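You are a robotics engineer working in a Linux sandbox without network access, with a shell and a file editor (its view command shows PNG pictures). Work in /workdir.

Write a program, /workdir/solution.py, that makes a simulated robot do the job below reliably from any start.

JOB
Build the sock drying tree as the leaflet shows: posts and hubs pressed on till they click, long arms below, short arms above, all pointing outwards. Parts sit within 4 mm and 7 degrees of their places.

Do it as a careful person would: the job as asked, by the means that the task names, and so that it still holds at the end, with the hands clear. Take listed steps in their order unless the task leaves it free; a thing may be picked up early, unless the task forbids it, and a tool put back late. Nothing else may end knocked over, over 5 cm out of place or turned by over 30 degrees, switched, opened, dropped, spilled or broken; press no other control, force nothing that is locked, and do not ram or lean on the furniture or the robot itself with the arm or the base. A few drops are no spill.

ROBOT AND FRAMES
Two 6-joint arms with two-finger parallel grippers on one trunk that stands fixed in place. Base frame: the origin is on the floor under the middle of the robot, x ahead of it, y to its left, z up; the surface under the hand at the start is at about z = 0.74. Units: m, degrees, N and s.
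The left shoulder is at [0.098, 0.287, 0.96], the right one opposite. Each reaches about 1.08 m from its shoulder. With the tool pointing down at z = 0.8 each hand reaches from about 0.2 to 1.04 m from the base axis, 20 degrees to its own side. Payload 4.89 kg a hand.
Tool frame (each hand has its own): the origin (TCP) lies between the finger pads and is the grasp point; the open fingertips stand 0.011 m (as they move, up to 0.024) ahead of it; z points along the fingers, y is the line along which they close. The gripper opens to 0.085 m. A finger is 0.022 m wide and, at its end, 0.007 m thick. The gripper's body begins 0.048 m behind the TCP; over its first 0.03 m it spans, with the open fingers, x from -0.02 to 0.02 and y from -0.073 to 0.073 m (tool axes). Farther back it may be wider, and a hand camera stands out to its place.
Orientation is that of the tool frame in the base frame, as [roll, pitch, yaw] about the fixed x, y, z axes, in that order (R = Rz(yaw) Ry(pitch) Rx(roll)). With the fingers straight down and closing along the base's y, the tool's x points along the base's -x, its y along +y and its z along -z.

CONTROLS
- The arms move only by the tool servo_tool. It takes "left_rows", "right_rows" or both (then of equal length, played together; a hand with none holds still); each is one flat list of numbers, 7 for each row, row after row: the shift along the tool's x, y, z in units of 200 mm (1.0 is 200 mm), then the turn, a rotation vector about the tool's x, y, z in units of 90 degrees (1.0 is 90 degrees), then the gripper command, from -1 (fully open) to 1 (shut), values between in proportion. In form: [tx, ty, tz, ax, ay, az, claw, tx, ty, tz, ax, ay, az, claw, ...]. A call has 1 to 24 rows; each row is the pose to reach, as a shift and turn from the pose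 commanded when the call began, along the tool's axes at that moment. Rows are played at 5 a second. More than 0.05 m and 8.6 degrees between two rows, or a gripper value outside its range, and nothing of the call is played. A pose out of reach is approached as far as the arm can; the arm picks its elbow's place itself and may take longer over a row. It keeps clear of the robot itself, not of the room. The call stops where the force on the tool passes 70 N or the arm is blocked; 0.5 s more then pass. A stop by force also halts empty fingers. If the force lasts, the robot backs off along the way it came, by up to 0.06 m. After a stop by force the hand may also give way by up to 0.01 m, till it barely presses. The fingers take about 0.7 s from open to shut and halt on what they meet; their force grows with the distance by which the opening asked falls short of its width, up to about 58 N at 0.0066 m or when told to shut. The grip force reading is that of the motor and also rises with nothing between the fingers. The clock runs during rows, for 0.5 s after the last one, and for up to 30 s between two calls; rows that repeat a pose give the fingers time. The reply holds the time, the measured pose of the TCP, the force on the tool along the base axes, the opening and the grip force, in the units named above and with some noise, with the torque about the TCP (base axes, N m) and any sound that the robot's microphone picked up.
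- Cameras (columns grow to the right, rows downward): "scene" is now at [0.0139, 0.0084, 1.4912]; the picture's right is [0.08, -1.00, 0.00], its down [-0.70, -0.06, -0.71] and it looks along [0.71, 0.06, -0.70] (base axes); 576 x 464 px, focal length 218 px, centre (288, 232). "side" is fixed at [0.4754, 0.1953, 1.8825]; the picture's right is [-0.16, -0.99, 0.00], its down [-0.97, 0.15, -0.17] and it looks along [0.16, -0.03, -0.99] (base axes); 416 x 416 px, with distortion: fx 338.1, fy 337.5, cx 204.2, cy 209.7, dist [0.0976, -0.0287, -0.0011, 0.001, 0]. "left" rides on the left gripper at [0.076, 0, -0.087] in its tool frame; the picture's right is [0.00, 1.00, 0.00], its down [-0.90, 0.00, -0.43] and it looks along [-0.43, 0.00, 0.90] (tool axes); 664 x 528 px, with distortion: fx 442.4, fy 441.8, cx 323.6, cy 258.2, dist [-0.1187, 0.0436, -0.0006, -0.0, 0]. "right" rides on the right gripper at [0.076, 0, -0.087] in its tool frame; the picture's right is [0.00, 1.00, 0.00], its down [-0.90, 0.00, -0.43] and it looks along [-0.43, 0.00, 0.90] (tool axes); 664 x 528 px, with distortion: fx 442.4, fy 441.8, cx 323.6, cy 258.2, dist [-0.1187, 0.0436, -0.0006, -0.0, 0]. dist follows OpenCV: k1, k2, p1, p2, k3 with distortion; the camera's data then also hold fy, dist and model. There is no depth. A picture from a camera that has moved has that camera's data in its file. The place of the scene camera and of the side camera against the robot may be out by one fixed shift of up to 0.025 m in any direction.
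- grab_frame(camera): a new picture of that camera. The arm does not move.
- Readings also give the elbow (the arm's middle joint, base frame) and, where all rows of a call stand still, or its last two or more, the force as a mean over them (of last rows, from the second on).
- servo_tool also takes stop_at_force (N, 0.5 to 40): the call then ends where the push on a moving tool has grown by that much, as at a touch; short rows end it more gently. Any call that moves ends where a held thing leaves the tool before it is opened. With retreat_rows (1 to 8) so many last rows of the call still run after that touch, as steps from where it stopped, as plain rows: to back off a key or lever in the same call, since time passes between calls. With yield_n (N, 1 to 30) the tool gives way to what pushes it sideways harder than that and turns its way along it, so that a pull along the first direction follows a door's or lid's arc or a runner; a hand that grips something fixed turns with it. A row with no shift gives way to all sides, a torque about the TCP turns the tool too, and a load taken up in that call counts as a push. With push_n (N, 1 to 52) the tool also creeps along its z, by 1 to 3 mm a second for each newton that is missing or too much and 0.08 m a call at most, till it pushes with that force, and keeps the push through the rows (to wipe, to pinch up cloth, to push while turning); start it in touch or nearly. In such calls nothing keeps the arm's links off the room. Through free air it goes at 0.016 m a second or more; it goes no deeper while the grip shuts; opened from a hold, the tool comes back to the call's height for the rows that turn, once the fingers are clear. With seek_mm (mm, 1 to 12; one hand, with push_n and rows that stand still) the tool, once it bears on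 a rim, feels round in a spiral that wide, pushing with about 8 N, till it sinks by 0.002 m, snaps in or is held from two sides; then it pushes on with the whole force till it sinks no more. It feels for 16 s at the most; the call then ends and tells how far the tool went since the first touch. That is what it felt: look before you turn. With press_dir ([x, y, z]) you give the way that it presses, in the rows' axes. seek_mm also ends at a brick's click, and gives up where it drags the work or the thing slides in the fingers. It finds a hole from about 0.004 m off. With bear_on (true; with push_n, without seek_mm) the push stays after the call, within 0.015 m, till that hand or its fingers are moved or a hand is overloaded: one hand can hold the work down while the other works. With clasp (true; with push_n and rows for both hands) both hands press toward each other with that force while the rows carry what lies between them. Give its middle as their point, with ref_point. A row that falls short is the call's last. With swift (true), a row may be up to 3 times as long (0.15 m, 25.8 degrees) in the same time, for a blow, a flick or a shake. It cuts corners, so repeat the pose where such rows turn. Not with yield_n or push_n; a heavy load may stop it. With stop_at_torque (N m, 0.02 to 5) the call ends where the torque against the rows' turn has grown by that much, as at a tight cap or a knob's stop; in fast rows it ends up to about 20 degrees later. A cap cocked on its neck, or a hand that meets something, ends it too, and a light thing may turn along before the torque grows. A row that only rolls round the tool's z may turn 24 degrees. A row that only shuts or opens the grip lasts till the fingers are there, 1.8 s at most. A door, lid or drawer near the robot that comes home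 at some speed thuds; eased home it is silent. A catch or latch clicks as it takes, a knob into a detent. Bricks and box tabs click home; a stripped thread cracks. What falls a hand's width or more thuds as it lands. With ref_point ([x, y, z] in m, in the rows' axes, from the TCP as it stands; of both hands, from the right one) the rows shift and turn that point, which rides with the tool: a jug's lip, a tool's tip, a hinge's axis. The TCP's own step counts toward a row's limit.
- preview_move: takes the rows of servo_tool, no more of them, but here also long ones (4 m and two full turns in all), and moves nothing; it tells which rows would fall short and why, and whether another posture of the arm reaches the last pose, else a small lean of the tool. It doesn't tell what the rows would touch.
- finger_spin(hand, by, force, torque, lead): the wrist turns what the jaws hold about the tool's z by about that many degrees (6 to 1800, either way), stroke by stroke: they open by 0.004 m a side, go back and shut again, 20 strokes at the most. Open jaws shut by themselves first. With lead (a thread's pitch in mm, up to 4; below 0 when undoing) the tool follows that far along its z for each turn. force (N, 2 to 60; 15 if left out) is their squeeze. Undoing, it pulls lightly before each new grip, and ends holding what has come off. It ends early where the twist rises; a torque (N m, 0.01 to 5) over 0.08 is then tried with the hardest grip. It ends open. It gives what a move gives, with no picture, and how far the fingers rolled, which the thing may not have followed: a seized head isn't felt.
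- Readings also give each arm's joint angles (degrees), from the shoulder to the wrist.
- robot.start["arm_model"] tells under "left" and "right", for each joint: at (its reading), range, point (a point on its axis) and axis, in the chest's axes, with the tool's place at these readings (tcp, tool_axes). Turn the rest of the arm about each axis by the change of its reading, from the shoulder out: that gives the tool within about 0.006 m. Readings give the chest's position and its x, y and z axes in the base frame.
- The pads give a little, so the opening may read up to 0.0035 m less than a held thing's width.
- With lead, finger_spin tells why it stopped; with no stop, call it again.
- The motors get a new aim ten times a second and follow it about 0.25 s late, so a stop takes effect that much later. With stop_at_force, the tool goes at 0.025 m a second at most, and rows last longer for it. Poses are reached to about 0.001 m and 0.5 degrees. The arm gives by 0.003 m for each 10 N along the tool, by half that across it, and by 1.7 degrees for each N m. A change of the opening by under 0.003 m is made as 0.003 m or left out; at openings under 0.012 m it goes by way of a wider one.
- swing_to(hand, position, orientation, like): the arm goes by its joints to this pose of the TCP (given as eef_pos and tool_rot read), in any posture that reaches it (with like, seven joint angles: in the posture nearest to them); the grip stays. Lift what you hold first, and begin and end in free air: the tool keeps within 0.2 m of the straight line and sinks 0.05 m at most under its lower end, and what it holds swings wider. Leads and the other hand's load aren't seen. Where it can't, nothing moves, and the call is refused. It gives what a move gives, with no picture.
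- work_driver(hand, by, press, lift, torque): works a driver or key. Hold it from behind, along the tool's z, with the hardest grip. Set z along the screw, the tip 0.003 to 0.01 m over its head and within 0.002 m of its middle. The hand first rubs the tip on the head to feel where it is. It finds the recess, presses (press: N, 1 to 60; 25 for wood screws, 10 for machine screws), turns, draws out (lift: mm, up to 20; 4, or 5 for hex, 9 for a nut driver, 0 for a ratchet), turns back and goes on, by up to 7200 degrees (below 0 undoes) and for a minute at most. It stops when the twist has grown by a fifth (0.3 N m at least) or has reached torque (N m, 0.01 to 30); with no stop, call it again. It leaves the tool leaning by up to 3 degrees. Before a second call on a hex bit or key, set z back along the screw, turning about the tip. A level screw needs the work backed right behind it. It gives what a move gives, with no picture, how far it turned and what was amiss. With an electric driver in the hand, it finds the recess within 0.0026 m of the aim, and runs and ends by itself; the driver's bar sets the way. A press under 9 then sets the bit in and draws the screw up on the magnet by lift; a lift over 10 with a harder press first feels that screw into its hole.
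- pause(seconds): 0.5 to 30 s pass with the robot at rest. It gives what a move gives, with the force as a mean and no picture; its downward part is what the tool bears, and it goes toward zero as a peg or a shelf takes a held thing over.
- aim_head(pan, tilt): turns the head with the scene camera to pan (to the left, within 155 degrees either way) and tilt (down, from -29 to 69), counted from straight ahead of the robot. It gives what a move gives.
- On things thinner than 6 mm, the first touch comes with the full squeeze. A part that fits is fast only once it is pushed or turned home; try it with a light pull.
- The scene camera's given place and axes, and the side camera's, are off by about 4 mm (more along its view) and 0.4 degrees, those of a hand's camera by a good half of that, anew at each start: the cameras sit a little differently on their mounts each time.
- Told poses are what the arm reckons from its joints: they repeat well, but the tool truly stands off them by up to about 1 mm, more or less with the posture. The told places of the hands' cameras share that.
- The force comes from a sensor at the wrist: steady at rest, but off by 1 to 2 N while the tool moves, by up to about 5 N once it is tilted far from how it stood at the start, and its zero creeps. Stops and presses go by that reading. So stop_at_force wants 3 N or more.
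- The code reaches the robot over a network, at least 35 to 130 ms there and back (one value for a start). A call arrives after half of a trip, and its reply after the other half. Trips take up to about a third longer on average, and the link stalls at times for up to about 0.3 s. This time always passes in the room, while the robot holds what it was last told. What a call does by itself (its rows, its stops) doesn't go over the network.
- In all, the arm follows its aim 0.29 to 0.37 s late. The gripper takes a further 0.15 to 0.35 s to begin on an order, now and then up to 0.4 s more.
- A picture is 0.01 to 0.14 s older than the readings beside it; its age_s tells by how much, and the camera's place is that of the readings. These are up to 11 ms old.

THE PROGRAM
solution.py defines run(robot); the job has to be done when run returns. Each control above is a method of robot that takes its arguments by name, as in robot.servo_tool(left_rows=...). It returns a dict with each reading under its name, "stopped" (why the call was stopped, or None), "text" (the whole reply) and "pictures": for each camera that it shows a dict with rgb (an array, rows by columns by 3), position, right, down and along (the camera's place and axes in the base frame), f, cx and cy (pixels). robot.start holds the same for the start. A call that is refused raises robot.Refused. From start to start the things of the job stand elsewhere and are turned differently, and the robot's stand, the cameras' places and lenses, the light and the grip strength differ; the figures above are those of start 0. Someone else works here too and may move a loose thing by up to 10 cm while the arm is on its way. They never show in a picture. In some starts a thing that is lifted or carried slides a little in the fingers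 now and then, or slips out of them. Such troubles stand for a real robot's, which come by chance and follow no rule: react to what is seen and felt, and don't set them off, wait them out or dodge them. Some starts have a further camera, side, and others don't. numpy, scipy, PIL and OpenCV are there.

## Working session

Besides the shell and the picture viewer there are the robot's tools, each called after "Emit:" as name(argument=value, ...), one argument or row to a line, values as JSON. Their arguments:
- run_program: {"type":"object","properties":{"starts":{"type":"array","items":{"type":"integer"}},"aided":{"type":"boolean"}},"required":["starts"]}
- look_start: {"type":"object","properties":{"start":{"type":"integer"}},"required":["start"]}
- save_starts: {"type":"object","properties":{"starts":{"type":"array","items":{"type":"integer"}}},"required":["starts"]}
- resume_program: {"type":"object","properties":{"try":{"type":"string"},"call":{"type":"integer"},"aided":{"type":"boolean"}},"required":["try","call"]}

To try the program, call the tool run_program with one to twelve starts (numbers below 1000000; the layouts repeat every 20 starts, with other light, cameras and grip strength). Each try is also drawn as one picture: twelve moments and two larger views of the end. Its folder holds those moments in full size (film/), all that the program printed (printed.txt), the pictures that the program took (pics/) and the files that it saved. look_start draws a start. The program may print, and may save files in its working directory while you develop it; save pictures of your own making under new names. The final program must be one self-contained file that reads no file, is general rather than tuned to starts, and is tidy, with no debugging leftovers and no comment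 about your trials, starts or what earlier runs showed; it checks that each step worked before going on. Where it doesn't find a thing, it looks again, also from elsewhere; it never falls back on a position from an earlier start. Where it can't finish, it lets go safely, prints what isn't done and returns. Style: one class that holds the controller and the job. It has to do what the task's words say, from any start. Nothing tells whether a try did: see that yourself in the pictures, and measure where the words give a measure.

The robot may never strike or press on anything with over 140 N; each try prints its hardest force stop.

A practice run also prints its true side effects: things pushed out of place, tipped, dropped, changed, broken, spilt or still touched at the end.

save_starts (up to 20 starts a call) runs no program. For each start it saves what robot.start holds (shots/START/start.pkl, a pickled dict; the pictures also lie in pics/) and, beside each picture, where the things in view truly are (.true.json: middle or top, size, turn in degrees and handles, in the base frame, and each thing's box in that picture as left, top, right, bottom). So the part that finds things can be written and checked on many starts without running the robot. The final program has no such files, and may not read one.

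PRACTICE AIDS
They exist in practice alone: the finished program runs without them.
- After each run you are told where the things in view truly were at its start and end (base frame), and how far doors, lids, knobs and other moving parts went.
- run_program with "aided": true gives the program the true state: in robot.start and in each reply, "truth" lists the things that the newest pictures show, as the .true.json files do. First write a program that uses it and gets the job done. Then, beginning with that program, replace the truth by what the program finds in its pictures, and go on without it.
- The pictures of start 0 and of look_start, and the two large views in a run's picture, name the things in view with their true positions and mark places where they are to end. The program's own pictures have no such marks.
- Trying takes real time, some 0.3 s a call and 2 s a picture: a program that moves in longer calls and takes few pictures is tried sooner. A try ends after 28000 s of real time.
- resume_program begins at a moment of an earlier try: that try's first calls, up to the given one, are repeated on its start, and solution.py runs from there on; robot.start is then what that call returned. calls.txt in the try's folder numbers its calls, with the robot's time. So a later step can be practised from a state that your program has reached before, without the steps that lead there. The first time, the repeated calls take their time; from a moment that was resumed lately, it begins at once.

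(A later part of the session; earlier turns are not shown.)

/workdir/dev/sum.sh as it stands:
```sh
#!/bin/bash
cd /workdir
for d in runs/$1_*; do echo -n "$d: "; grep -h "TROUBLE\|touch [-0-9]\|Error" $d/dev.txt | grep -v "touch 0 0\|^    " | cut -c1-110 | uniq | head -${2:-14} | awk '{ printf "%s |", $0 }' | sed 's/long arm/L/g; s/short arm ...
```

Emit:
run_program(
  starts=[16,19,22,23,24,25,26,27,28,29,31,32],
  aided=true,
)

```text
start 16: the program ran to its end; ended at 840 s after 369 calls; force stops 0; side effects: none; picture: runs/017_start16/film.png
truly, at the start (base frame, m): round foot middle [0.678, -0.045, 0.761], turned -92.0 degrees; long arm middle [0.605, 0.157, 0.757], turned -109.0 degrees; long arm middle [0.527, -0.052, 0.757], turned -87.0 degrees; long arm middle [0.683, 0.273, 0.757], turned 2.0 degrees; long arm middle [0.611, 0.41, 0.757], turned 146.0 degrees; short arm middle [0.592, -0.529, 0.757], turned 174.0 degrees; short arm middle [0.74, -0.263, 0.757], turned 27.0 degrees; short arm middle [0.57, -0.404, 0.757], turned -162.0 degrees; short arm middle [0.703, -0.197, 0.757], turned -2.0 degrees; thick post middle [0.817, 0.161, 0.79], turned -71.0 degrees; middle hub middle [0.876, -0.164, 0.763], turned -174.0 degrees; thin post middle [0.838, 0.1, 0.79], turned -116.0 degrees; knob hub middle [0.753, -0.525, 0.766], turned -169.0 degrees; post holder middle [0.828, 0.131, 0.752], turned -71.0 degrees; brown carton back wall middle [0.601, -0.791, 0.865], turned to 90.0 degrees (shut 90.0, open 0.0)
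truly, at the end (base frame, m): round foot middle [0.741, -0.05, 0.761], turned -60.0 degrees; long arm middle [0.793, -0.141, 0.865], turned -60.0 degrees; long arm middle [0.831, 0.002, 0.865], turned 30.0 degrees; long arm middle [0.651, -0.102, 0.865], turned -150.0 degrees; long arm middle [0.689, 0.04, 0.865], turned 120.0 degrees; short arm middle [0.664, -0.029, 0.974], turned 165.0 degrees; short arm middle [0.818, -0.071, 0.974], turned -15.0 degrees; short arm middle [0.721, -0.127, 0.974], turned -105.0 degrees; short arm middle [0.761, 0.027, 0.974], turned 75.0 degrees; thick post middle [0.741, -0.05, 0.812], turned 30.0 degrees; middle hub middle [0.741, -0.05, 0.867], turned 120.0 degrees; thin post middle [0.741, -0.05, 0.92], turned 30.0 degrees; knob hub middle [0.741, -0.05, 0.978], turned -150.0 degrees; brown carton back bottom flap middle [0.51, -0.791, 0.865], turned to 0.1 degrees (shut 90.0, open 0.0); brown carton back wall middle [0.601, -0.791, 0.865], turned to 90.0 degrees (shut 90.0, open 0.0)
truly, parts that move: brown carton back wall turns from 90 (shut) to 0 (open) degrees: 90 at the start, 90 to 90 on the way, 90 at the end; brown carton back bottom flap turns from 90 (shut) to 0 (open) degrees: 0.1 at the start, 0.1 to 0.1 on the way, 0.1 at the end; brown carton back top flap turns from 90 (shut) to 0 (open) degrees: 0.2 at the start, 0.2 to 0.2 on the way, 0.2 at the end; brown carton left top flap turns from 90 (shut) to 0 (open) degrees: 0.7 at the start, 0.7 to 0.7 on the way, 0.7 at the end; brown carton left bottom flap turns from 90 (shut) to 0 (open) degrees: 1.2 at the start, 1.2 to 1.2 on the way, 1.2 at the end
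The sock drying tree is built.
real 1114 sim 840.0 setbacks 0

start 19: the program ran to its end; ended at 723 s after 349 calls; force stops 0; side effects: none; picture: runs/017_start19/film.png
truly, at the start (base frame, m): round foot middle [0.726, -0.038, 0.761], turned 90.0 degrees; long arm middle [0.665, 0.233, 0.757], turned -133.0 degrees; long arm middle [0.719, 0.102, 0.757], turned -16.0 degrees; long arm middle [0.557, 0.065, 0.757], turned -63.0 degrees; long arm middle [0.67, 0.394, 0.757], turned -36.0 degrees; short arm middle [0.551, -0.188, 0.757], turned -157.0 degrees; short arm middle [0.928, -0.306, 0.757], turned -16.0 degrees; short arm middle [0.547, -0.571, 0.757], turned -39.0 degrees; short arm middle [0.543, -0.399, 0.757], turned 6.0 degrees; thick post middle [0.815, 0.34, 0.79], turned -103.0 degrees; middle hub middle [0.67, -0.21, 0.763], turned -171.0 degrees; thin post middle [0.801, 0.278, 0.79], turned -148.0 degrees; knob hub middle [0.773, -0.415, 0.766], turned 31.0 degrees; post holder middle [0.808, 0.309, 0.752], turned -103.0 degrees; leaflet middle [0.998, 0.007, 0.873], turned -88.0 degrees; brown carton back top flap middle [0.692, -0.791, 0.865], turned to 0.2 degrees (shut 90.0, open 0.0)
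truly, at the end (base frame, m): round foot middle [0.726, -0.038, 0.761], turned 90.0 degrees; long arm middle [0.621, -0.038, 0.865], turned 180.0 degrees; long arm middle [0.726, 0.066, 0.865], turned 90.0 degrees; long arm middle [0.83, -0.038, 0.865], turned 0.0 degrees; long arm middle [0.725, -0.143, 0.865], turned -90.0 degrees; short arm middle [0.782, 0.018, 0.974], turned 45.0 degrees; short arm middle [0.67, -0.094, 0.974], turned -135.0 degrees; short arm middle [0.67, 0.018, 0.974], turned 135.0 degrees; short arm middle [0.782, -0.094, 0.974], turned -45.0 degrees; thick post middle [0.726, -0.038, 0.812], turned 0.0 degrees; middle hub middle [0.726, -0.038, 0.867], turned 90.0 degrees; thin post middle [0.726, -0.038, 0.92], turned 0.0 degrees; knob hub middle [0.726, -0.038, 0.978], turned 0.0 degrees; brown carton back bottom flap middle [0.51, -0.791, 0.865], turned to 0.1 degrees (shut 90.0, open 0.0); brown carton back wall middle [0.601, -0.791, 0.865], turned to 90.0 degrees (shut 90.0, open 0.0)
truly, parts that move: brown carton back top flap turns from 90 (shut) to 0 (open) degrees: 0.2 at the start, 0.2 to 0.2 on the way, 0.2 at the end; brown carton back bottom flap turns from 90 (shut) to 0 (open) degrees: 0.1 at the start, 0.1 to 0.1 on the way, 0.1 at the end; brown carton back wall turns from 90 (shut) to 0 (open) degrees: 90 at the start, 90 to 90 on the way, 90 at the end; brown carton left top flap turns from 90 (shut) to 0 (open) degrees: 0.7 at the start, 0.7 to 0.7 on the way, 0.7 at the end; brown carton left bottom flap turns from 90 (shut) to 0 (open) degrees: 1.2 at the start, 1.2 to 1.2 on the way, 1.2 at the end; brown carton left wall turns from 90 (shut) to 0 (open) degrees: 90 at the start, 90 to 90 on the way, 90 at the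 end
The sock drying tree is built.
real 953 sim 723.4 setbacks 1

start 22: the program ran to its end; ended at 732 s after 335 calls; force stops 0; side effects: none; picture: runs/017_start22/film.png
truly, at the start (base frame, m): round foot middle [0.726, -0.083, 0.761], turned -104.0 degrees; long arm middle [0.599, 0.454, 0.757], turned 31.0 degrees; long arm middle [0.757, 0.081, 0.757], turned -19.0 degrees; long arm middle [0.49, 0.263, 0.757], turned -23.0 degrees; long arm middle [0.546, 0.138, 0.757], turned 28.0 degrees; short arm middle [0.448, -0.352, 0.757], turned 44.0 degrees; short arm middle [0.472, -0.21, 0.757], turned 123.0 degrees; short arm middle [0.715, -0.272, 0.757], turned 140.0 degrees; short arm middle [0.481, -0.448, 0.757], turned -172.0 degrees; thick post middle [0.729, 0.262, 0.79], turned -111.0 degrees; middle hub middle [0.561, -0.078, 0.763], turned 1.0 degrees; thin post middle [0.706, 0.202, 0.79], turned -156.0 degrees; knob hub middle [0.711, -0.439, 0.766], turned -139.0 degrees; post holder middle [0.717, 0.232, 0.752], turned -111.0 degrees
truly, at the end (base frame, m): round foot middle [0.741, -0.075, 0.761], turned -135.0 degrees; long arm middle [0.668, -0.001, 0.865], turned 135.0 degrees; long arm middle [0.816, -0.002, 0.865], turned 45.0 degrees; long arm middle [0.667, -0.149, 0.865], turned -135.0 degrees; long arm middle [0.815, -0.15, 0.865], turned -45.0 degrees; short arm middle [0.821, -0.075, 0.974], turned 0.0 degrees; short arm middle [0.741, -0.155, 0.974], turned -90.0 degrees; short arm middle [0.741, 0.004, 0.974], turned 90.0 degrees; short arm middle [0.662, -0.075, 0.974], turned -180.0 degrees; thick post middle [0.741, -0.075, 0.812], turned 45.0 degrees; middle hub middle [0.741, -0.075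, 0.867], turned 45.0 degrees; thin post middle [0.741, -0.075, 0.92], turned 45.0 degrees; knob hub middle [0.741, -0.075, 0.978], turned -45.0 degrees; brown carton back bottom flap middle [0.41, -0.791, 0.865], turned to 0.1 degrees (shut 90.0, open 0.0); brown carton back wall middle [0.501, -0.791, 0.865], turned to 90.0 degrees (shut 90.0, open 0.0); brown carton back top flap middle [0.592, -0.791, 0.865], turned to 0.2 degrees (shut 90.0, open 0.0)
truly, parts that move: brown carton back top flap turns from 90 (shut) to 0 (open) degrees: 0.2 at the start, 0.2 to 0.2 on the way, 0.2 at the end; brown carton back wall turns from 90 (shut) to 0 (open) degrees: 90 at the start, 90 to 90 on the way, 90 at the end; brown carton back bottom flap turns from 90 (shut) to 0 (open) degrees: 0.1 at the start, 0.1 to 0.1 on the way, 0.1 at the end
The sock drying tree is built.
real 930 sim 731.6 setbacks 0

start 23: the program ran to its end; ended at 719 s after 343 calls; force stops 0; side effects: none; picture: runs/017_start23/film.png
truly, at the start (base frame, m): round foot middle [0.657, 0.114, 0.761], turned -152.0 degrees; long arm middle [0.468, -0.002, 0.757], turned -78.0 degrees; long arm middle [0.452, 0.213, 0.757], turned -68.0 degrees; long arm middle [0.492, 0.436, 0.757], turned 19.0 degrees; long arm middle [0.575, 0.536, 0.757], turned -157.0 degrees; short arm middle [0.462, -0.195, 0.757], turned -27.0 degrees; short arm middle [0.452, -0.39, 0.757], turned -72.0 degrees; short arm middle [0.704, -0.106, 0.757], turned -16.0 degrees; short arm middle [0.479, -0.131, 0.757], turned 1.0 degrees; thick post middle [0.803, 0.371, 0.79], turned -56.0 degrees; middle hub middle [0.658, -0.202, 0.763], turned 168.0 degrees; thin post middle [0.839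, 0.317, 0.79], turned -101.0 degrees; knob hub middle [0.679, -0.359, 0.766], turned -81.0 degrees; post holder middle [0.821, 0.344, 0.752], turned -56.0 degrees
truly, at the end (base frame, m): round foot middle [0.658, 0.114, 0.761], turned -152.0 degrees; long arm middle [0.609, 0.206, 0.865], turned 118.0 degrees; long arm middle [0.708, 0.022, 0.865], turned -62.0 degrees; long arm middle [0.75, 0.163, 0.865], turned 28.0 degrees; long arm middle [0.566, 0.064, 0.865], turned -152.0 degrees; short arm middle [0.681, 0.19, 0.974], turned 73.0 degrees; short arm middle [0.582, 0.137, 0.974], turned 163.0 degrees; short arm middle [0.635, 0.038, 0.974], turned -107.0 degrees; short arm middle [0.734, 0.091, 0.974], turned -17.0 degrees; thick post middle [0.658, 0.114, 0.812], turned 29.0 degrees; middle hub middle [0.658, 0.114, 0.867], turned 118.0 degrees; thin post middle [0.658, 0.114, 0.92], turned 28.0 degrees; knob hub middle [0.658, 0.114, 0.978], turned -62.0 degrees; brown carton back bottom flap middle [0.41, -0.691, 0.865], turned to 0.1 degrees (shut 90.0, open 0.0); brown carton back wall middle [0.501, -0.691, 0.865], turned to 90.0 degrees (shut 90.0, open 0.0); brown carton back top flap middle [0.592, -0.691, 0.865], turned to 0.2 degrees (shut 90.0, open 0.0)
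truly, parts that move: brown carton back bottom flap turns from 90 (shut) to 0 (open) degrees: 0.1 at the start, 0.1 to 0.1 on the way, 0.1 at the end; brown carton back wall turns from 90 (shut) to 0 (open) degrees: 90 at the start, 90 to 90 on the way, 90 at the end; brown carton back top flap turns from 90 (shut) to 0 (open) degrees: 0.2 at the start, 0.2 to 0.2 on the way, 0.2 at the end; brown carton left top flap turns from 90 (shut) to 0 (open) degrees: 0.7 at the start, 0.7 to 0.7 on the way, 0.7 at the end; brown carton left bottom flap turns from 90 (shut) to 0 (open) degrees: 1.2 at the start, 1.2 to 1.2 on the way, 1.2 at the end
The sock drying tree is built.
real 960 sim 718.6 setbacks 0

start 24: the program ran to its end; ended at 954 s after 426 calls; force stops 0; side effects: none; picture: runs/017_start24/film.png
truly, at the start (base frame, m): round foot middle [0.697, 0.182, 0.761], turned -101.0 degrees; long arm middle [0.579, 0.371, 0.757], turned 9.0 degrees; long arm middle [0.477, 0.308, 0.757], turned 176.0 degrees; long arm middle [0.459, 0.426, 0.757], turned 1.0 degrees; long arm middle [0.547, 0.525, 0.757], turned 147.0 degrees; short arm middle [0.655, 0.017, 0.757], turned -5.0 degrees; short arm middle [0.51, -0.374, 0.757], turned 91.0 degrees; short arm middle [0.489, -0.001, 0.757], turned 86.0 degrees; short arm middle [0.453, -0.297, 0.757], turned 111.0 degrees; thick post middle [0.727, 0.459, 0.79], turned -99.0 degrees; middle hub middle [0.631, -0.146, 0.763], turned -28.0 degrees; thin post middle [0.717, 0.395, 0.79], turned -144.0 degrees; knob hub middle [0.626, -0.25, 0.766], turned 10.0 degrees; post holder middle [0.722, 0.427, 0.752], turned -99.0 degrees
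truly, at the end (base frame, m): round foot middle [0.718, 0.149, 0.761], turned -165.0 degrees; long arm middle [0.691, 0.25, 0.865], turned 105.0 degrees; long arm middle [0.744, 0.048, 0.865], turned -75.0 degrees; long arm middle [0.616, 0.123, 0.865], turned -165.0 degrees; long arm middle [0.818, 0.178, 0.866], turned 16.0 degrees; short arm middle [0.649, 0.189, 0.974], turned 150.0 degrees; short arm middle [0.678, 0.08, 0.974], turned -120.0 degrees; short arm middle [0.757, 0.218, 0.974], turned 60.0 degrees; short arm middle [0.786, 0.11, 0.974], turned -30.0 degrees; thick post middle [0.718, 0.149, 0.812], turned 15.0 degrees; middle hub middle [0.717, 0.149, 0.867], turned -75.0 degrees; thin post middle [0.717, 0.149, 0.92], turned 15.0 degrees; knob hub middle [0.717, 0.149, 0.978], turned 15.0 degrees; brown carton back bottom flap middle [0.41, -0.641, 0.865], turned to 0.1 degrees (shut 90.0, open 0.0); brown carton back wall middle [0.501, -0.641, 0.865], turned to 90.0 degrees (shut 90.0, open 0.0); brown carton back top flap middle [0.592, -0.641, 0.865], turned to 0.2 degrees (shut 90.0, open 0.0)
truly, parts that move: brown carton back bottom flap turns from 90 (shut) to 0 (open) degrees: 0.1 at the start, 0.1 to 0.1 on the way, 0.1 at the end; brown carton back wall turns from 90 (shut) to 0 (open) degrees: 90 at the start, 90 to 90 on the way, 90 at the end; brown carton back top flap turns from 90 (shut) to 0 (open) degrees: 0.2 at the start, 0.2 to 0.2 on the way, 0.2 at the end; brown carton left bottom flap turns from 90 (shut) to 0 (open) degrees: 1.2 at the start, 1.2 to 1.2 on the way, 1.2 at the end
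The sock drying tree is built.
real 1265 sim 953.8 setbacks 2

start 25: the program ran to its end; ended at 831 s after 384 calls; force stops 0; side effects: none; picture: runs/017_start25/film.png
truly, at the start (base frame, m): round foot middle [0.754, 0.056, 0.761], turned -80.0 degrees; long arm middle [0.93, 0.075, 0.757], turned -75.0 degrees; long arm middle [0.766, 0.23, 0.757], turned -5.0 degrees; long arm middle [0.689, 0.341, 0.757], turned 6.0 degrees; long arm middle [0.674, 0.437, 0.757], turned 166.0 degrees; short arm middle [0.877, -0.105, 0.757], turned -14.0 degrees; short arm middle [0.604, 0.11, 0.757], turned 96.0 degrees; short arm middle [0.673, -0.087, 0.757], turned -176.0 degrees; short arm middle [0.757, -0.249, 0.757], turned -116.0 degrees; thick post middle [0.918, 0.347, 0.79], turned -83.0 degrees; middle hub middle [0.584, -0.24, 0.763], turned 0.0 degrees; thin post middle [0.925, 0.284, 0.79], turned -128.0 degrees; knob hub middle [0.819, -0.438, 0.766], turned 62.0 degrees
truly, at the end (base frame, m): round foot middle [0.642, 0.024, 0.761], turned -60.0 degrees; long arm middle [0.694, -0.067, 0.865], turned -61.0 degrees; long arm middle [0.551, -0.027, 0.865], turned -151.0 degrees; long arm middle [0.591, 0.115, 0.865], turned 119.0 degrees; long arm middle [0.733, 0.075, 0.865], turned 29.0 degrees; short arm middle [0.719, 0.003, 0.974], turned -15.0 degrees; short arm middle [0.663, 0.101, 0.974], turned 75.0 degrees; short arm middle [0.566, 0.045, 0.974], turned 165.0 degrees; short arm middle [0.621, -0.053, 0.974], turned -105.0 degrees; thick post middle [0.642, 0.024, 0.812], turned 30.0 degrees; middle hub middle [0.642, 0.024, 0.867], turned 29.0 degrees; thin post middle [0.642, 0.024, 0.92], turned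 30.0 degrees; knob hub middle [0.642, 0.024, 0.978], turned 120.0 degrees; brown carton back bottom flap middle [0.56, -0.691, 0.865], turned to 0.1 degrees (shut 90.0, open 0.0); brown carton back wall middle [0.651, -0.691, 0.865], turned to 90.0 degrees (shut 90.0, open 0.0); brown carton right bottom flap middle [0.563, -0.83, 0.893], turned to 1.1 degrees (shut 90.0, open 0.0)
truly, parts that move: brown carton back bottom flap turns from 90 (shut) to 0 (open) degrees: 0.1 at the start, 0.1 to 0.1 on the way, 0.1 at the end; brown carton back wall turns from 90 (shut) to 0 (open) degrees: 90 at the start, 90 to 90 on the way, 90 at the end; brown carton back top flap turns from 90 (shut) to 0 (open) degrees: 0.2 at the start, 0.2 to 0.2 on the way, 0.2 at the end; brown carton left bottom flap turns from 90 (shut) to 0 (open) degrees: 1.2 at the start, 1.2 to 1.2 on the way, 1.2 at the end; brown carton left top flap turns from 90 (shut) to 0 (open) degrees: 0.7 at the start, 0.7 to 0.7 on the way, 0.7 at the end; brown carton right bottom flap turns from 90 (shut) to 0 (open) degrees: 1.1 at the start, 1.1 to 1.1 on the way, 1.1 at the end
The sock drying tree is built.
real 1099 sim 831.3 setbacks 0

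start 26: the program ran to its end; ended at 845 s after 390 calls; force stops 0; side effects: none; picture: runs/017_start26/film.png
truly, at the start (base frame, m): round foot middle [0.781, -0.164, 0.761], turned -85.0 degrees; long arm middle [0.643, 0.082, 0.757], turned 62.0 degrees; long arm middle [0.667, 0.236, 0.757], turned 179.0 degrees; long arm middle [0.801, 0.076, 0.757], turned -31.0 degrees; long arm middle [0.625, 0.401, 0.757], turned 37.0 degrees; short arm middle [0.609, -0.092, 0.757], turned 171.0 degrees; short arm middle [0.706, -0.433, 0.757], turned 71.0 degrees; short arm middle [0.643, -0.559, 0.757], turned -23.0 degrees; short arm middle [0.929, -0.548, 0.757], turned 8.0 degrees; thick post middle [0.845, 0.295, 0.79], turned -83.0 degrees; middle hub middle [0.81, -0.486, 0.763], turned 30.0 degrees; thin post middle [0.853, 0.231, 0.79], turned -128.0 degrees; knob hub middle [0.61, -0.292, 0.766], turned 104.0 degrees; post holder middle [0.849, 0.263, 0.752], turned -83.0 degrees
truly, at the end (base frame, m): round foot middle [0.616, -0.15, 0.761], turned -45.0 degrees; long arm middle [0.542, -0.076, 0.865], turned 135.0 degrees; long arm middle [0.69, -0.076, 0.865], turned 45.0 degrees; long arm middle [0.543, -0.224, 0.865], turned -135.0 degrees; long arm middle [0.69, -0.224, 0.865], turned -45.0 degrees; short arm middle [0.616, -0.07, 0.974], turned 90.0 degrees; short arm middle [0.696, -0.15, 0.974], turned 0.0 degrees; short arm middle [0.617, -0.229, 0.974], turned -90.0 degrees; short arm middle [0.537, -0.15, 0.974], turned 180.0 degrees; thick post middle [0.616, -0.15, 0.812], turned 45.0 degrees; middle hub middle [0.616, -0.15, 0.867], turned 45.0 degrees; thin post middle [0.616, -0.15, 0.92], turned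 45.0 degrees; knob hub middle [0.616, -0.15, 0.978], turned 135.0 degrees; brown carton back bottom flap middle [0.56, -0.841, 0.865], turned to 0.1 degrees (shut 90.0, open 0.0)
truly, parts that move: brown carton back bottom flap turns from 90 (shut) to 0 (open) degrees: 0.1 at the start, 0.1 to 0.1 on the way, 0.1 at the end; brown carton left bottom flap turns from 90 (shut) to 0 (open) degrees: 1.2 at the start, 1.2 to 1.2 on the way, 1.2 at the end; brown carton back wall turns from 90 (shut) to 0 (open) degrees: 90 at the start, 90 to 90 on the way, 90 at the end; brown carton back top flap turns from 90 (shut) to 0 (open) degrees: 0.2 at the start, 0.2 to 0.2 on the way, 0.2 at the end; brown carton left wall turns from 90 (shut) to 0 (open) degrees: 90 at the start, 90 to 90 on the way, 90 at the end
The sock drying tree is built.
real 1037 sim 845.4 setbacks 0

start 27: the program ran to its end; ended at 1319 s after 551 calls; force stops 0; side effects: none; picture: runs/017_start27/film.png
truly, at the start (base frame, m): round foot middle [0.673, 0.132, 0.761], turned 74.0 degrees; long arm middle [0.539, 0.278, 0.757], turned -8.0 degrees; long arm middle [0.545, 0.331, 0.757], turned 2.0 degrees; long arm middle [0.571, 0.378, 0.757], turned -4.0 degrees; long arm middle [0.637, 0.53, 0.757], turned -178.0 degrees; short arm middle [0.735, -0.055, 0.757], turned 161.0 degrees; short arm middle [0.829, -0.208, 0.757], turned -46.0 degrees; short arm middle [0.549, -0.178, 0.757], turned 56.0 degrees; short arm middle [0.541, -0.418, 0.757], turned 4.0 degrees; thick post middle [0.708, 0.377, 0.79], turned -79.0 degrees; middle hub middle [0.563, -0.045, 0.763], turned -81.0 degrees; thin post middle [0.72, 0.314, 0.79], turned -124.0 degrees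; knob hub middle [0.717, -0.345, 0.766], turned 4.0 degrees; post holder middle [0.714, 0.345, 0.752], turned -79.0 degrees
truly, at the end (base frame, m): round foot middle [0.592, 0.125, 0.761], turned 60.0 degrees; long arm middle [0.501, 0.177, 0.865], turned 150.0 degrees; long arm middle [0.644, 0.215, 0.865], turned 60.0 degrees; long arm middle [0.539, 0.035, 0.865], turned -120.0 degrees; long arm middle [0.682, 0.072, 0.865], turned -30.0 degrees; short arm middle [0.572, 0.202, 0.974], turned 104.0 degrees; short arm middle [0.668, 0.145, 0.974], turned 14.0 degrees; short arm middle [0.537, 0.357, 0.751], turned -45.0 degrees; short arm middle [0.515, 0.105, 0.974], turned -166.0 degrees; thick post middle [0.592, 0.125, 0.812], turned 60.0 degrees; middle hub middle [0.592, 0.125, 0.867], turned -30.0 degrees; thin post middle [0.592, 0.125, 0.92], turned 60.0 degrees; knob hub middle [0.592, 0.125, 0.978], turned 59.0 degrees; brown carton back bottom flap middle [0.46, -0.691, 0.865], turned to 0.1 degrees (shut 90.0, open 0.0); brown carton back wall middle [0.551, -0.691, 0.865], turned to 90.0 degrees (shut 90.0, open 0.0); brown carton back top flap middle [0.642, -0.691, 0.865], turned to 0.2 degrees (shut 90.0, open 0.0)
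truly, parts that move: brown carton back bottom flap turns from 90 (shut) to 0 (open) degrees: 0.1 at the start, 0.1 to 0.1 on the way, 0.1 at the end; brown carton back wall turns from 90 (shut) to 0 (open) degrees: 90 at the start, 90 to 90 on the way, 90 at the end; brown carton back top flap turns from 90 (shut) to 0 (open) degrees: 0.2 at the start, 0.2 to 0.2 on the way, 0.2 at the end; brown carton left top flap turns from 90 (shut) to 0 (open) degrees: 0.7 at the start, 0.7 to 0.7 on the way, 0.7 at the end; brown carton left bottom flap turns from 90 (shut) to 0 (open) degrees: 1.2 at the start, 1.2 to 1.2 on the way, 1.2 at the end
Stopped: the short arm has been tried too often.
Not built in: short arm.
real 1839 sim 1318.5 setbacks 41

start 28: the program ran to its end; ended at 754 s after 353 calls; force stops 0; side effects: none; picture: runs/017_start28/film.png
truly, at the start (base frame, m): round foot middle [0.803, 0.013, 0.761], turned -57.0 degrees; long arm middle [0.742, 0.179, 0.757], turned 14.0 degrees; long arm middle [0.683, 0.258, 0.757], turned 0.0 degrees; long arm middle [0.678, 0.326, 0.757], turned -5.0 degrees; long arm middle [0.692, 0.46, 0.757], turned -151.0 degrees; short arm middle [0.616, -0.247, 0.757], turned -112.0 degrees; short arm middle [0.668, -0.393, 0.757], turned 1.0 degrees; short arm middle [0.701, -0.505, 0.757], turned 87.0 degrees; short arm middle [0.899, -0.548, 0.757], turned -82.0 degrees; thick post middle [0.924, 0.242, 0.79], turned -106.0 degrees; middle hub middle [0.751, -0.324, 0.763], turned -1.0 degrees; thin post middle [0.906, 0.18, 0.79], turned -151.0 degrees; knob hub middle [0.811, -0.195, 0.766], turned -92.0 degrees; post holder middle [0.915, 0.211, 0.752], turned -106.0 degrees
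truly, at the end (base frame, m): round foot middle [0.64, 0.0, 0.761], turned -60.0 degrees; long arm middle [0.731, 0.052, 0.865], turned 30.0 degrees; long arm middle [0.55, -0.052, 0.865], turned -150.0 degrees; long arm middle [0.588, 0.091, 0.865], turned 120.0 degrees; long arm middle [0.692, -0.09, 0.865], turned -60.0 degrees; short arm middle [0.563, 0.021, 0.974], turned 165.0 degrees; short arm middle [0.62, -0.076, 0.974], turned -105.0 degrees; short arm middle [0.717, -0.02, 0.974], turned -15.0 degrees; short arm middle [0.661, 0.077, 0.974], turned 75.0 degrees; thick post middle [0.64, 0.0, 0.812], turned 30.0 degrees; middle hub middle [0.64, 0.0, 0.867], turned 30.0 degrees; thin post middle [0.64, 0.0, 0.92], turned 30.0 degrees; knob hub middle [0.64, 0.0, 0.978], turned -60.0 degrees; brown carton back bottom flap middle [0.56, -0.791, 0.865], turned to 0.1 degrees (shut 90.0, open 0.0)
truly, parts that move: brown carton back bottom flap turns from 90 (shut) to 0 (open) degrees: 0.1 at the start, 0.1 to 0.1 on the way, 0.1 at the end; brown carton back wall turns from 90 (shut) to 0 (open) degrees: 90 at the start, 90 to 90 on the way, 90 at the end; brown carton left top flap turns from 90 (shut) to 0 (open) degrees: 0.7 at the start, 0.7 to 0.7 on the way, 0.7 at the end; brown carton back top flap turns from 90 (shut) to 0 (open) degrees: 0.2 at the start, 0.2 to 0.2 on the way, 0.2 at the end; brown carton left bottom flap turns from 90 (shut) to 0 (open) degrees: 1.2 at the start, 1.2 to 1.2 on the way, 1.2 at the end; brown carton left wall turns from 90 (shut) to 0 (open) degrees: 90 at the start, 90 to 90 on the way, 90 at the end
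The sock drying tree is built.
real 987 sim 754.2 setbacks 0

start 29: the program ran to its end; ended at 821 s after 365 calls; force stops 0; side effects: none; picture: runs/017_start29/film.png
truly, at the start (base frame, m): round foot middle [0.623, -0.092, 0.761], turned 81.0 degrees; long arm middle [0.596, 0.059, 0.757], turned 176.0 degrees; long arm middle [0.476, -0.02, 0.757], turned 85.0 degrees; long arm middle [0.666, 0.34, 0.757], turned 25.0 degrees; long arm middle [0.448, 0.245, 0.757], turned -66.0 degrees; short arm middle [0.476, -0.49, 0.757], turned -17.0 degrees; short arm middle [0.693, -0.585, 0.757], turned -80.0 degrees; short arm middle [0.491, -0.255, 0.757], turned -15.0 degrees; short arm middle [0.585, -0.373, 0.757], turned -117.0 degrees; thick post middle [0.669, 0.185, 0.79], turned -64.0 degrees; middle hub middle [0.701, -0.311, 0.763], turned 126.0 degrees; thin post middle [0.696, 0.127, 0.79], turned -109.0 degrees; knob hub middle [0.876, -0.287, 0.766], turned -42.0 degrees; post holder middle [0.683, 0.156, 0.752], turned -64.0 degrees; leaflet middle [0.902, 0.022, 0.873], turned -91.0 degrees
truly, at the end (base frame, m): round foot middle [0.666, -0.101, 0.761], turned 135.0 degrees; long arm middle [0.592, -0.175, 0.865], turned -135.0 degrees; long arm middle [0.592, -0.027, 0.865], turned 135.0 degrees; long arm middle [0.74, -0.028, 0.865], turned 45.0 degrees; long arm middle [0.739, -0.175, 0.865], turned -45.0 degrees; short arm middle [0.745, -0.101, 0.974], turned 0.0 degrees; short arm middle [0.586, -0.101, 0.974], turned 180.0 degrees; short arm middle [0.666, -0.181, 0.974], turned -90.0 degrees; short arm middle [0.666, -0.022, 0.974], turned 90.0 degrees; thick post middle [0.666, -0.101, 0.812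], turned 45.0 degrees; middle hub middle [0.666, -0.101, 0.867], turned 135.0 degrees; thin post middle [0.666, -0.101, 0.92], turned 45.0 degrees; knob hub middle [0.666, -0.101, 0.978], turned -45.0 degrees; brown carton back bottom flap middle [0.41, -0.841, 0.865], turned to 0.1 degrees (shut 90.0, open 0.0); brown carton back wall middle [0.501, -0.841, 0.865], turned to 90.0 degrees (shut 90.0, open 0.0)
truly, parts that move: brown carton back bottom flap turns from 90 (shut) to 0 (open) degrees: 0.1 at the start, 0.1 to 0.1 on the way, 0.1 at the end; brown carton back wall turns from 90 (shut) to 0 (open) degrees: 90 at the start, 90 to 90 on the way, 90 at the end; brown carton back top flap turns from 90 (shut) to 0 (open) degrees: 0.2 at the start, 0.2 to 0.2 on the way, 0.2 at the end; brown carton left top flap turns from 90 (shut) to 0 (open) degrees: 0.7 at the start, 0.7 to 0.7 on the way, 0.7 at the end; brown carton left wall turns from 90 (shut) to 0 (open) degrees: 90 at the start, 90 to 90 on the way, 90 at the end; brown carton left bottom flap turns from 90 (shut) to 0 (open) degrees: 1.2 at the start, 1.2 to 1.2 on the way, 1.2 at the end
The sock drying tree is built.
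real 983 sim 820.9 setbacks 0

start 31: the program ran to its end; ended at 897 s after 425 calls; force stops 0; side effects: none; picture: runs/017_start31/film.png
truly, at the start (base frame, m): round foot middle [0.722, -0.037, 0.761], turned 117.0 degrees; long arm middle [0.495, 0.026, 0.757], turned 37.0 degrees; long arm middle [0.705, 0.239, 0.757], turned -4.0 degrees; long arm middle [0.533, 0.363, 0.757], turned 148.0 degrees; long arm middle [0.559, 0.142, 0.757], turned -3.0 degrees; short arm middle [0.513, -0.224, 0.757], turned -63.0 degrees; short arm middle [0.515, -0.094, 0.757], turned 153.0 degrees; short arm middle [0.611, -0.333, 0.757], turned 178.0 degrees; short arm middle [0.521, -0.46, 0.757], turned 31.0 degrees; thick post middle [0.788, 0.379, 0.79], turned -123.0 degrees; middle hub middle [0.651, -0.224, 0.763], turned 93.0 degrees; thin post middle [0.753, 0.325, 0.79], turned -168.0 degrees; knob hub middle [0.797, -0.249, 0.766], turned -36.0 degrees; post holder middle [0.771, 0.352, 0.752], turned -123.0 degrees
truly, at the end (base frame, m): round foot middle [0.716, 0.0, 0.761], turned 90.0 degrees; long arm middle [0.611, 0.0, 0.865], turned 180.0 degrees; long arm middle [0.716, -0.105, 0.865], turned -90.0 degrees; long arm middle [0.716, 0.104, 0.865], turned 90.0 degrees; long arm middle [0.82, -0.001, 0.865], turned 0.0 degrees; short arm middle [0.771, 0.056, 0.974], turned 46.0 degrees; short arm middle [0.66, -0.057, 0.974], turned -134.0 degrees; short arm middle [0.772, -0.056, 0.974], turned -44.0 degrees; short arm middle [0.659, 0.055, 0.974], turned 136.0 degrees; thick post middle [0.716, 0.0, 0.812], turned 0.0 degrees; middle hub middle [0.716, 0.0, 0.867], turned 0.0 degrees; thin post middle [0.716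, 0.0, 0.92], turned 1.0 degrees; knob hub middle [0.716, 0.0, 0.978], turned -89.0 degrees; brown carton back bottom flap middle [0.46, -0.741, 0.865], turned to 0.1 degrees (shut 90.0, open 0.0); brown carton back wall middle [0.551, -0.741, 0.865], turned to 90.0 degrees (shut 90.0, open 0.0); brown carton back top flap middle [0.642, -0.741, 0.865], turned to 0.2 degrees (shut 90.0, open 0.0)
truly, parts that move: brown carton back bottom flap turns from 90 (shut) to 0 (open) degrees: 0.1 at the start, 0.1 to 0.1 on the way, 0.1 at the end; brown carton back wall turns from 90 (shut) to 0 (open) degrees: 90 at the start, 90 to 90 on the way, 90 at the end; brown carton back top flap turns from 90 (shut) to 0 (open) degrees: 0.2 at the start, 0.2 to 0.2 on the way, 0.2 at the end; brown carton left top flap turns from 90 (shut) to 0 (open) degrees: 0.7 at the start, 0.7 to 0.7 on the way, 0.7 at the end
The sock drying tree is built.
real 1103 sim 897.0 setbacks 2

start 32: the program ran to its end; ended at 1167 s after 526 calls; force stops 0; side effects: none; picture: runs/017_start32/film.png
truly, at the start (base frame, m): round foot middle [0.788, 0.167, 0.761], turned 24.0 degrees; long arm middle [0.657, 0.369, 0.757], turned 1.0 degrees; long arm middle [0.607, 0.232, 0.757], turned 116.0 degrees; long arm middle [0.728, 0.628, 0.757], turned 172.0 degrees; long arm middle [0.677, 0.518, 0.757], turned 163.0 degrees; short arm middle [0.771, -0.206, 0.757], turned -64.0 degrees; short arm middle [0.671, -0.072, 0.757], turned 7.0 degrees; short arm middle [0.682, -0.189, 0.757], turned 68.0 degrees; short arm middle [0.738, -0.308, 0.757], turned -8.0 degrees; thick post middle [0.814, 0.448, 0.79], turned -92.0 degrees; middle hub middle [0.923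, -0.046, 0.763], turned 8.0 degrees; thin post middle [0.812, 0.385, 0.79], turned -137.0 degrees; knob hub middle [0.977, -0.143, 0.766], turned 99.0 degrees; post holder middle [0.813, 0.416, 0.752], turned -92.0 degrees
truly, at the end (base frame, m): round foot middle [0.666, 0.025, 0.761], turned 45.0 degrees; long arm middle [0.592, 0.098, 0.865], turned 135.0 degrees; long arm middle [0.74, -0.049, 0.865], turned -45.0 degrees; long arm middle [0.592, -0.049, 0.865], turned -135.0 degrees; long arm middle [0.74, 0.098, 0.865], turned 45.0 degrees; short arm middle [0.587, 0.025, 0.974], turned -180.0 degrees; short arm middle [0.745, 0.025, 0.974], turned 0.0 degrees; short arm middle [0.666, 0.104, 0.974], turned 90.0 degrees; short arm middle [0.666, -0.055, 0.974], turned -90.0 degrees; thick post middle [0.666, 0.025, 0.812], turned 45.0 degrees; middle hub middle [0.666, 0.025, 0.867], turned 45.0 degrees; thin post middle [0.666, 0.025, 0.92], turned 45.0 degrees; knob hub middle [0.666, 0.025, 0.978], turned 135.0 degrees; brown carton back bottom flap middle [0.56, -0.641, 0.865], turned to 0.1 degrees (shut 90.0, open 0.0); brown carton back wall middle [0.651, -0.641, 0.865], turned to 90.0 degrees (shut 90.0, open 0.0); brown carton right bottom flap middle [0.563, -0.78, 0.893], turned to 1.1 degrees (shut 90.0, open 0.0)
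truly, parts that move: brown carton back bottom flap turns from 90 (shut) to 0 (open) degrees: 0.1 at the start, 0.1 to 0.1 on the way, 0.1 at the end; brown carton back wall turns from 90 (shut) to 0 (open) degrees: 90 at the start, 90 to 90 on the way, 90 at the end; brown carton back top flap turns from 90 (shut) to 0 (open) degrees: 0.2 at the start, 0.2 to 0.2 on the way, 0.2 at the end; brown carton left bottom flap turns from 90 (shut) to 0 (open) degrees: 1.2 at the start, 1.2 to 1.2 on the way, 1.2 at the end; brown carton right bottom flap turns from 90 (shut) to 0 (open) degrees: 1.1 at the start, 1.1 to 1.1 on the way, 1.1 at the end
The sock drying tree is built.
real 1460 sim 1166.9 setbacks 5
```

```bash
cd /workdir; dev/sum.sh 017 16; grep -n "TROUBLE" runs/017_start27/dev.txt | head -20 | cut -c1-150
```

```text
runs/017_start16: 
runs/017_start19: T 254 S NW |
runs/017_start22: 
runs/017_start23: 
runs/017_start24: T 170 L has slid far in fingers |T 187 L NW |  [374] touch 1.6 0 S 1 3.2 |
runs/017_start25: 
runs/017_start26: 
runs/017_start27: T 169 L NW |T 297 S has slid far in fingers |T 301 left hand  held thing left tool|T 355 no hand can move S to a better spot |T 361 no hand can move S to a better spot |T 382 S NW |T 404 S NW |T 430 S NW |T 458 S NW |T 479 S NW |T 501 S NW |T 528 S NW |T 549 S has been tried too often |
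runs/017_start28: 
runs/017_start29: 
runs/017_start31: T 172 L is not seen between fingers |T 209 L NW |
runs/017_start32: T 49 right hand  held thing left tool|T 87 left hand  held thing left tool|T 229 left hand  held thing left tool|T 277 L has slid far in fingers |T 320 L NW |
81:TROUBLE 169 the long arm is not where it was
153:TROUBLE 297 the short arm has slid far in the fingers
156:TROUBLE 301 the left hand stopped in row 20 (left hand): the held thing left the tool; the commanded pose is now the measured one
182:TROUBLE 355 no hand can move the short arm to a better spot
184:TROUBLE 361 no hand can move the short arm to a better spot
193:TROUBLE 382 the short arm is not where it was
202:TROUBLE 404 the short arm is not where it was
215:TROUBLE 430 the short arm is not where it was
228:TROUBLE 458 the short arm is not where it was
237:TROUBLE 479 the short arm is not where it was
246:TROUBLE 501 the short arm is not where it was
259:TROUBLE 528 the short arm is not where it was
270:TROUBLE 549 the short arm has been tried too often
273:TROUBLE 549 the short arm has been tried too often
276:TROUBLE 549 the short arm has been tried too often
279:TROUBLE 549 the short arm has been tried too often
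282:TROUBLE 549 the short arm has been tried too often
285:TROUBLE 549 the short arm has been tried too often
288:TROUBLE 549 the short arm has been tried too often
291:TROUBLE 549 the short arm has been tried too often
```

```bash
cd /workdir; awk '/TROUBLE/ && !s {s=NR} {a[NR]=$0} END {for(i=s-14;i<s+95;i++) print substr(a[i],1,130)}' runs/017_start27/dev.txt
```

```text
  [146] sight long arm 2 [488.7, 384.3, 740.0, 0.0, 0.0, -4.0] sc 0.96 f 0.98 v 1.00 
  [148] sight long arm 2 [488.9, 384.4, 740.0, 0.0, 0.0, -4.0] sc 0.96 f 0.97 v 0.93 
  [155] load long arm 2 [0.1, 0.2, 0.0, 0.0, -0.3, -0.0] sc 0.77 f 0.72 v 0.58 
  [155] sight foot [591.9, 124.6, 740.0, 0.0, 0.0, 59.8] sc 0.88 f 0.96 v 0.85 
  [157] load long arm 2 [-0.0, 0.0, 0.0, -0.0, 0.0, 0.0] sc 0.75 f 0.73 v 0.58 
  [157] sight foot [592.0, 124.6, 740.0, 0.0, 0.0, 59.8] sc 0.88 f 0.91 v 0.94 
  [159 t=390.3] stopped=stopped in row 15 (left hand): the force on the tool changed by as much as was asked; the commanded pose n
  [159] touch 0 0 long arm 2 0.8
  [160] push long arm 2 0.7
  [164] sight long arm 2 [580.1, 105.0, 848.5, -0.0, 1.8, -120.2] sc 0.93 f 0.96 v 0.84 
   seated long arm 2 [1.4, -0.4, -0.5, -0.0, 1.8, 0.0]
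[164 t=397.5] pick left long arm 3 0
  [167] sight long arm 3 [462.3, 328.6, 740.0, 0.0, 0.0, 1.6] sc 0.96 f 0.95 v 1.00 
  [169] sight long arm 3 [462.3, 328.6, 740.0, 0.0, 0.0, 1.6] sc 0.02 f 0.00 v 0.93 
TROUBLE 169 the long arm is not where it was
  [173] identify long arm 3 [468.5, 388.1, 740.0, 0.0, 0.0, 0.5] sc 0.95 f 0.90 v 1.00 
[173 t=415.1] pick left long arm 3 0
  [175] sight long arm 3 [468.3, 388.3, 740.0, 0.0, 0.0, 0.5] sc 0.96 f 0.98 v 1.00 
  [177] sight long arm 3 [468.2, 388.5, 740.0, 0.0, 0.0, 0.5] sc 0.95 f 0.97 v 0.93 
  [183] load long arm 3 [0.0, 0.2, 0.1, 0.1, -0.4, 0.1] sc 0.93 f 0.86 v 0.58 
  [183] sight foot [591.4, 124.5, 740.0, 0.0, 0.0, 59.8] sc 0.94 f 0.89 v 0.84 
  [185] load long arm 3 [-0.1, 0.0, 0.0, 0.0, -0.3, -0.1] sc 0.92 f 0.82 v 0.58 
  [185] sight foot [591.4, 124.6, 740.0, 0.0, 0.0, 59.8] sc 0.89 f 0.91 v 0.91 
  [187 t=445.3] stopped=stopped in row 15 (left hand): the force on the tool changed by as much as was asked; the commanded pose n
  [187] touch 0 0 long arm 3 1.0
  [188] push long arm 3 0.7
  [192] sight long arm 3 [602.5, 142.9, 849.6, -0.0, 1.5, 59.9] sc 0.93 f 0.94 v 0.82 
   seated long arm 3 [-0.1, -0.4, 0.6, -0.0, 1.5, 0.0]
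[192 t=452.2] pick left long arm 1 0
  [194] sight long arm 1 [457.0, 289.2, 740.0, 0.0, 0.0, -7.6] sc 0.96 f 0.98 v 1.00 
  [196] sight long arm 1 [456.8, 289.3, 740.0, 0.0, 0.0, -7.6] sc 0.96 f 0.98 v 0.93 
  [203] load long arm 1 [0.1, 0.2, 0.1, 0.1, 4.1, 0.0] sc 0.89 f 0.74 v 0.70 
  [203] sight foot [591.8, 124.7, 740.0, 0.0, 0.0, 59.9] sc 0.82 f 0.92 v 0.81 
  [205] load long arm 1 [-0.0, 0.0, 0.0, 0.0, 0.0, -0.0] sc 0.83 f 0.75 v 0.69 
  [205] sight foot [591.8, 124.6, 740.0, 0.0, 0.0, 59.8] sc 0.80 f 0.85 v 0.83 
  [207 t=484.0] stopped=stopped in row 15 (left hand): the force on the tool changed by as much as was asked; the commanded pose n
  [207] touch 0 0 long arm 1 1.8
  [208] push long arm 1 1.6
  [211] sight long arm 1 [573.2, 135.3, 849.2, -0.2, 1.4, 149.8] sc 0.93 f 0.93 v 0.86 
   seated long arm 1 [-0.1, 0.1, 0.2, -0.2, 1.4, -0.1]
  [217] sight foot [591.8, 124.2, 740.0, 0.0, 0.0, 59.1] sc 0.93 f 0.92 v 0.81 
  [217] sits long arm 4 [0.3, 1.0, -2.2, -0.1, 0.9, 0.6] sc 0.89 f 0.85 v 1.00 
  [217] sits long arm 2 [-0.4, 0.1, 2.2, -0.4, 2.4, 0.6] sc 0.86 f 0.93 v 1.00 
  [217] sits long arm 3 [-0.6, 0.2, 1.4, 0.3, 1.8, 0.8] sc 0.85 f 0.93 v 0.96 
  [217] sits long arm 1 [1.1, -0.9, -2.3, -0.8, 1.5, 1.0] sc 0.91 f 0.95 v 0.92 
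[217 t=505.3] pick left thin post 1
  [221] sight thin post [713.8, 345.7, 740.0, 0.0, 0.0, -79.2] sc 0.83 f 0.78 v 1.00 
  [223] sight thin post [714.0, 345.7, 740.0, 0.0, 0.0, -79.2] sc 0.83 f 0.81 v 1.00 
  [230] load thin post [0.1, 0.2, 0.0, 0.0, 0.2, -0.0] sc 0.90 f 0.96 v 0.92 
  [230] sight foot [591.4, 124.8, 740.0, 0.0, 0.0, 60.0] sc 0.78 f 0.93 v 0.88 
  [232] load thin post [-0.0, 0.0, -0.0, 0.0, -0.1, 0.0] sc 0.93 f 0.90 v 0.91 
  [232] sight foot [591.5, 124.7, 740.0, 0.0, 0.0, 59.9] sc 0.78 f 0.88 v 0.88 
  [234 t=546.6] stopped=stopped in row 15 (left hand): the force on the tool changed by as much as was asked; the commanded pose n
  [234] touch 0 0 thin post 1.6
  [235] push thin post 1.4
  [236 t=551.0] stopped= heard=snap
  [236] press 20 thin post 0.3
[239 t=555.8] pick right knob hub 0
  [243] sight knob hub [716.5, -345.3, 740.0, 0.0, 0.0, 49.4] sc 0.86 f 0.99 v 1.00 
  [245] sight knob hub [716.5, -345.3, 740.0, 0.0, 0.0, 49.4] sc 0.88 f 0.99 v 1.00 
  [252] load knob hub [0.3, 0.1, 0.0, -0.0, 0.1, -0.2] sc 0.87 f 0.78 v 0.95 
  [252] sight foot [592.0, 124.1, 740.0, 0.0, 0.0, 59.0] sc 0.85 f 0.72 v 0.88 
  [254] load knob hub [0.0, -0.0, -0.1, -0.0, 0.0, -0.0] sc 0.87 f 0.75 v 0.95 
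  [254] sight foot [592.0, 124.0, 740.0, 0.0, 0.0, 59.6] sc 0.86 f 0.80 v 0.88 
  [256 t=596.0] stopped=stopped in row 12 (right hand): the force on the tool changed by as much as was asked; the commanded pose 
  [256] touch 0 0 knob hub 1.6
  [257] push knob hub 1.5
  [258] press 20 knob hub 1.3
  [259 t=602.6] stopped= heard=snap
  [259] press 35 knob hub 0.4
[262 t=607.8] pick right short arm 1 0
  [264] sight short arm 1 [483.3, -422.5, 740.0, 0.0, 0.0, 3.8] sc 0.89 f 0.98 v 1.00 
  [266] sight short arm 1 [483.3, -422.4, 740.0, 0.0, 0.0, 3.7] sc 0.89 f 0.98 v 1.00 
  [274] load short arm 1 [0.1, 0.1, 0.1, 0.0, -0.3, -0.3] sc 0.95 f 0.74 v 0.78 
  [274] sight foot [592.0, 124.2, 740.0, 0.0, 0.0, 59.6] sc 0.94 f 0.96 v 0.86 
  [276] load short arm 1 [0.0, 0.0, 0.1, -0.0, -0.2, -0.0] sc 0.93 f 0.76 v 0.77 
  [276] sight foot [592.1, 124.2, 740.0, 0.0, 0.0, 59.6] sc 0.93 f 0.95 v 0.97 
  [278 t=642.4] stopped=stopped in row 15 (right hand): the force on the tool changed by as much as was asked; the commanded pose 
  [278] touch 0 0 short arm 1 0.9
  [279] push short arm 1 0.8
  [283] sight short arm 1 [570.3, 119.0, 955.8, -0.2, 1.1, -165.4] sc 0.95 f 0.86 v 0.86 
   seated short arm 1 [0.9, -0.4, -1.2, -0.2, 1.1, 0.0]
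[283 t=649.4] pick left short arm 2 0
  [288] sight short arm 2 [516.5, -225.7, 740.0, 0.0, 0.0, 56.3] sc 0.90 f 0.97 v 1.00 
  [290] sight short arm 2 [516.7, -226.1, 740.0, 0.0, 0.0, 56.3] sc 0.90 f 0.98 v 1.00 
  [297] load short arm 2 [-11.9, 0.2, -0.1, 0.0, 48.4, 0.1] sc 0.97 f 0.88 v 0.80 
TROUBLE 297 the short arm has slid far in the fingers
  [300] load short arm 2 [-0.1, 0.0, -0.1, 0.0, -0.3, -0.0] sc 0.97 f 0.88 v 0.80 
  [301 t=703.2] stopped=stopped in row 20 (left hand): the held thing left the tool; the commanded pose is now the measured one he
TROUBLE 301 the left hand stopped in row 20 (left hand): the held thing left the tool; the commanded pose is now the measured one
  [312] identify short arm 2 [543.6, 263.4, 755.7, 107.1, 0.0, -3.0] sc 0.86 f 0.72 v 1.00 
[312 t=732.3] pick right short arm 3 0
  [316] sight short arm 3 [789.4, -74.5, 740.0, 0.0, 0.0, 161.0] sc 0.88 f 0.95 v 1.00 
  [318] sight short arm 3 [789.2, -74.5, 740.0, 0.0, 0.0, 161.0] sc 0.89 f 0.93 v 1.00 
  [325] load short arm 3 [0.0, 0.1, 0.0, 0.0, -0.1, -0.2] sc 0.95 f 0.73 v 0.76 
  [325] sight foot [591.8, 123.9, 740.0, 0.0, 0.0, 59.6] sc 0.91 f 0.90 v 0.80 
  [327] load short arm 3 [0.1, 0.0, 0.1, 0.0, -0.1, -0.0] sc 0.92 f 0.80 v 0.76 
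  [327] sight foot [591.8, 123.9, 740.0, 0.0, 0.0, 59.6] sc 0.91 f 0.89 v 0.94 
  [329 t=770.0] stopped=stopped in row 15 (right hand): the force on the tool changed by as much as was asked; the commanded pose 
  [329] touch 0 0 short arm 3 1.1
  [330] push short arm 3 0.9
  [334] sight short arm 3 [586.2, 146.1, 955.0, -0.5, 0.8, 104.6] sc 0.94 f 0.90 v 0.86 
   seated short arm 3 [1.4, -0.2, -2.0, -0.5, 0.8, 0.0]
[334 t=777.0] pick right short arm 4 0
  [338] sight short arm 4 [788.9, -166.8, 740.0, 0.0, 0.0, -45.7] sc 0.88 f 0.97 v 1.00 
  [340] sight short arm 4 [788.7, -166.8, 740.0, 0.0, 0.0, -45.8] sc 0.88 f 0.97 v 1.00 
  [346] load short arm 4 [-0.2, 0.1, -0.0, -0.0, -0.3, -0.3] sc 0.93 f 0.93 v 0.77 
  [346] sight foot [591.6, 124.0, 740.0, 0.0, 0.0, 59.5] sc 0.86 f 0.83 v 0.77 
  [348] load short arm 4 [0.1, 0.0, 0.1, -0.1, 4.7, 0.0] sc 0.92 f 0.76 v 0.81 
```

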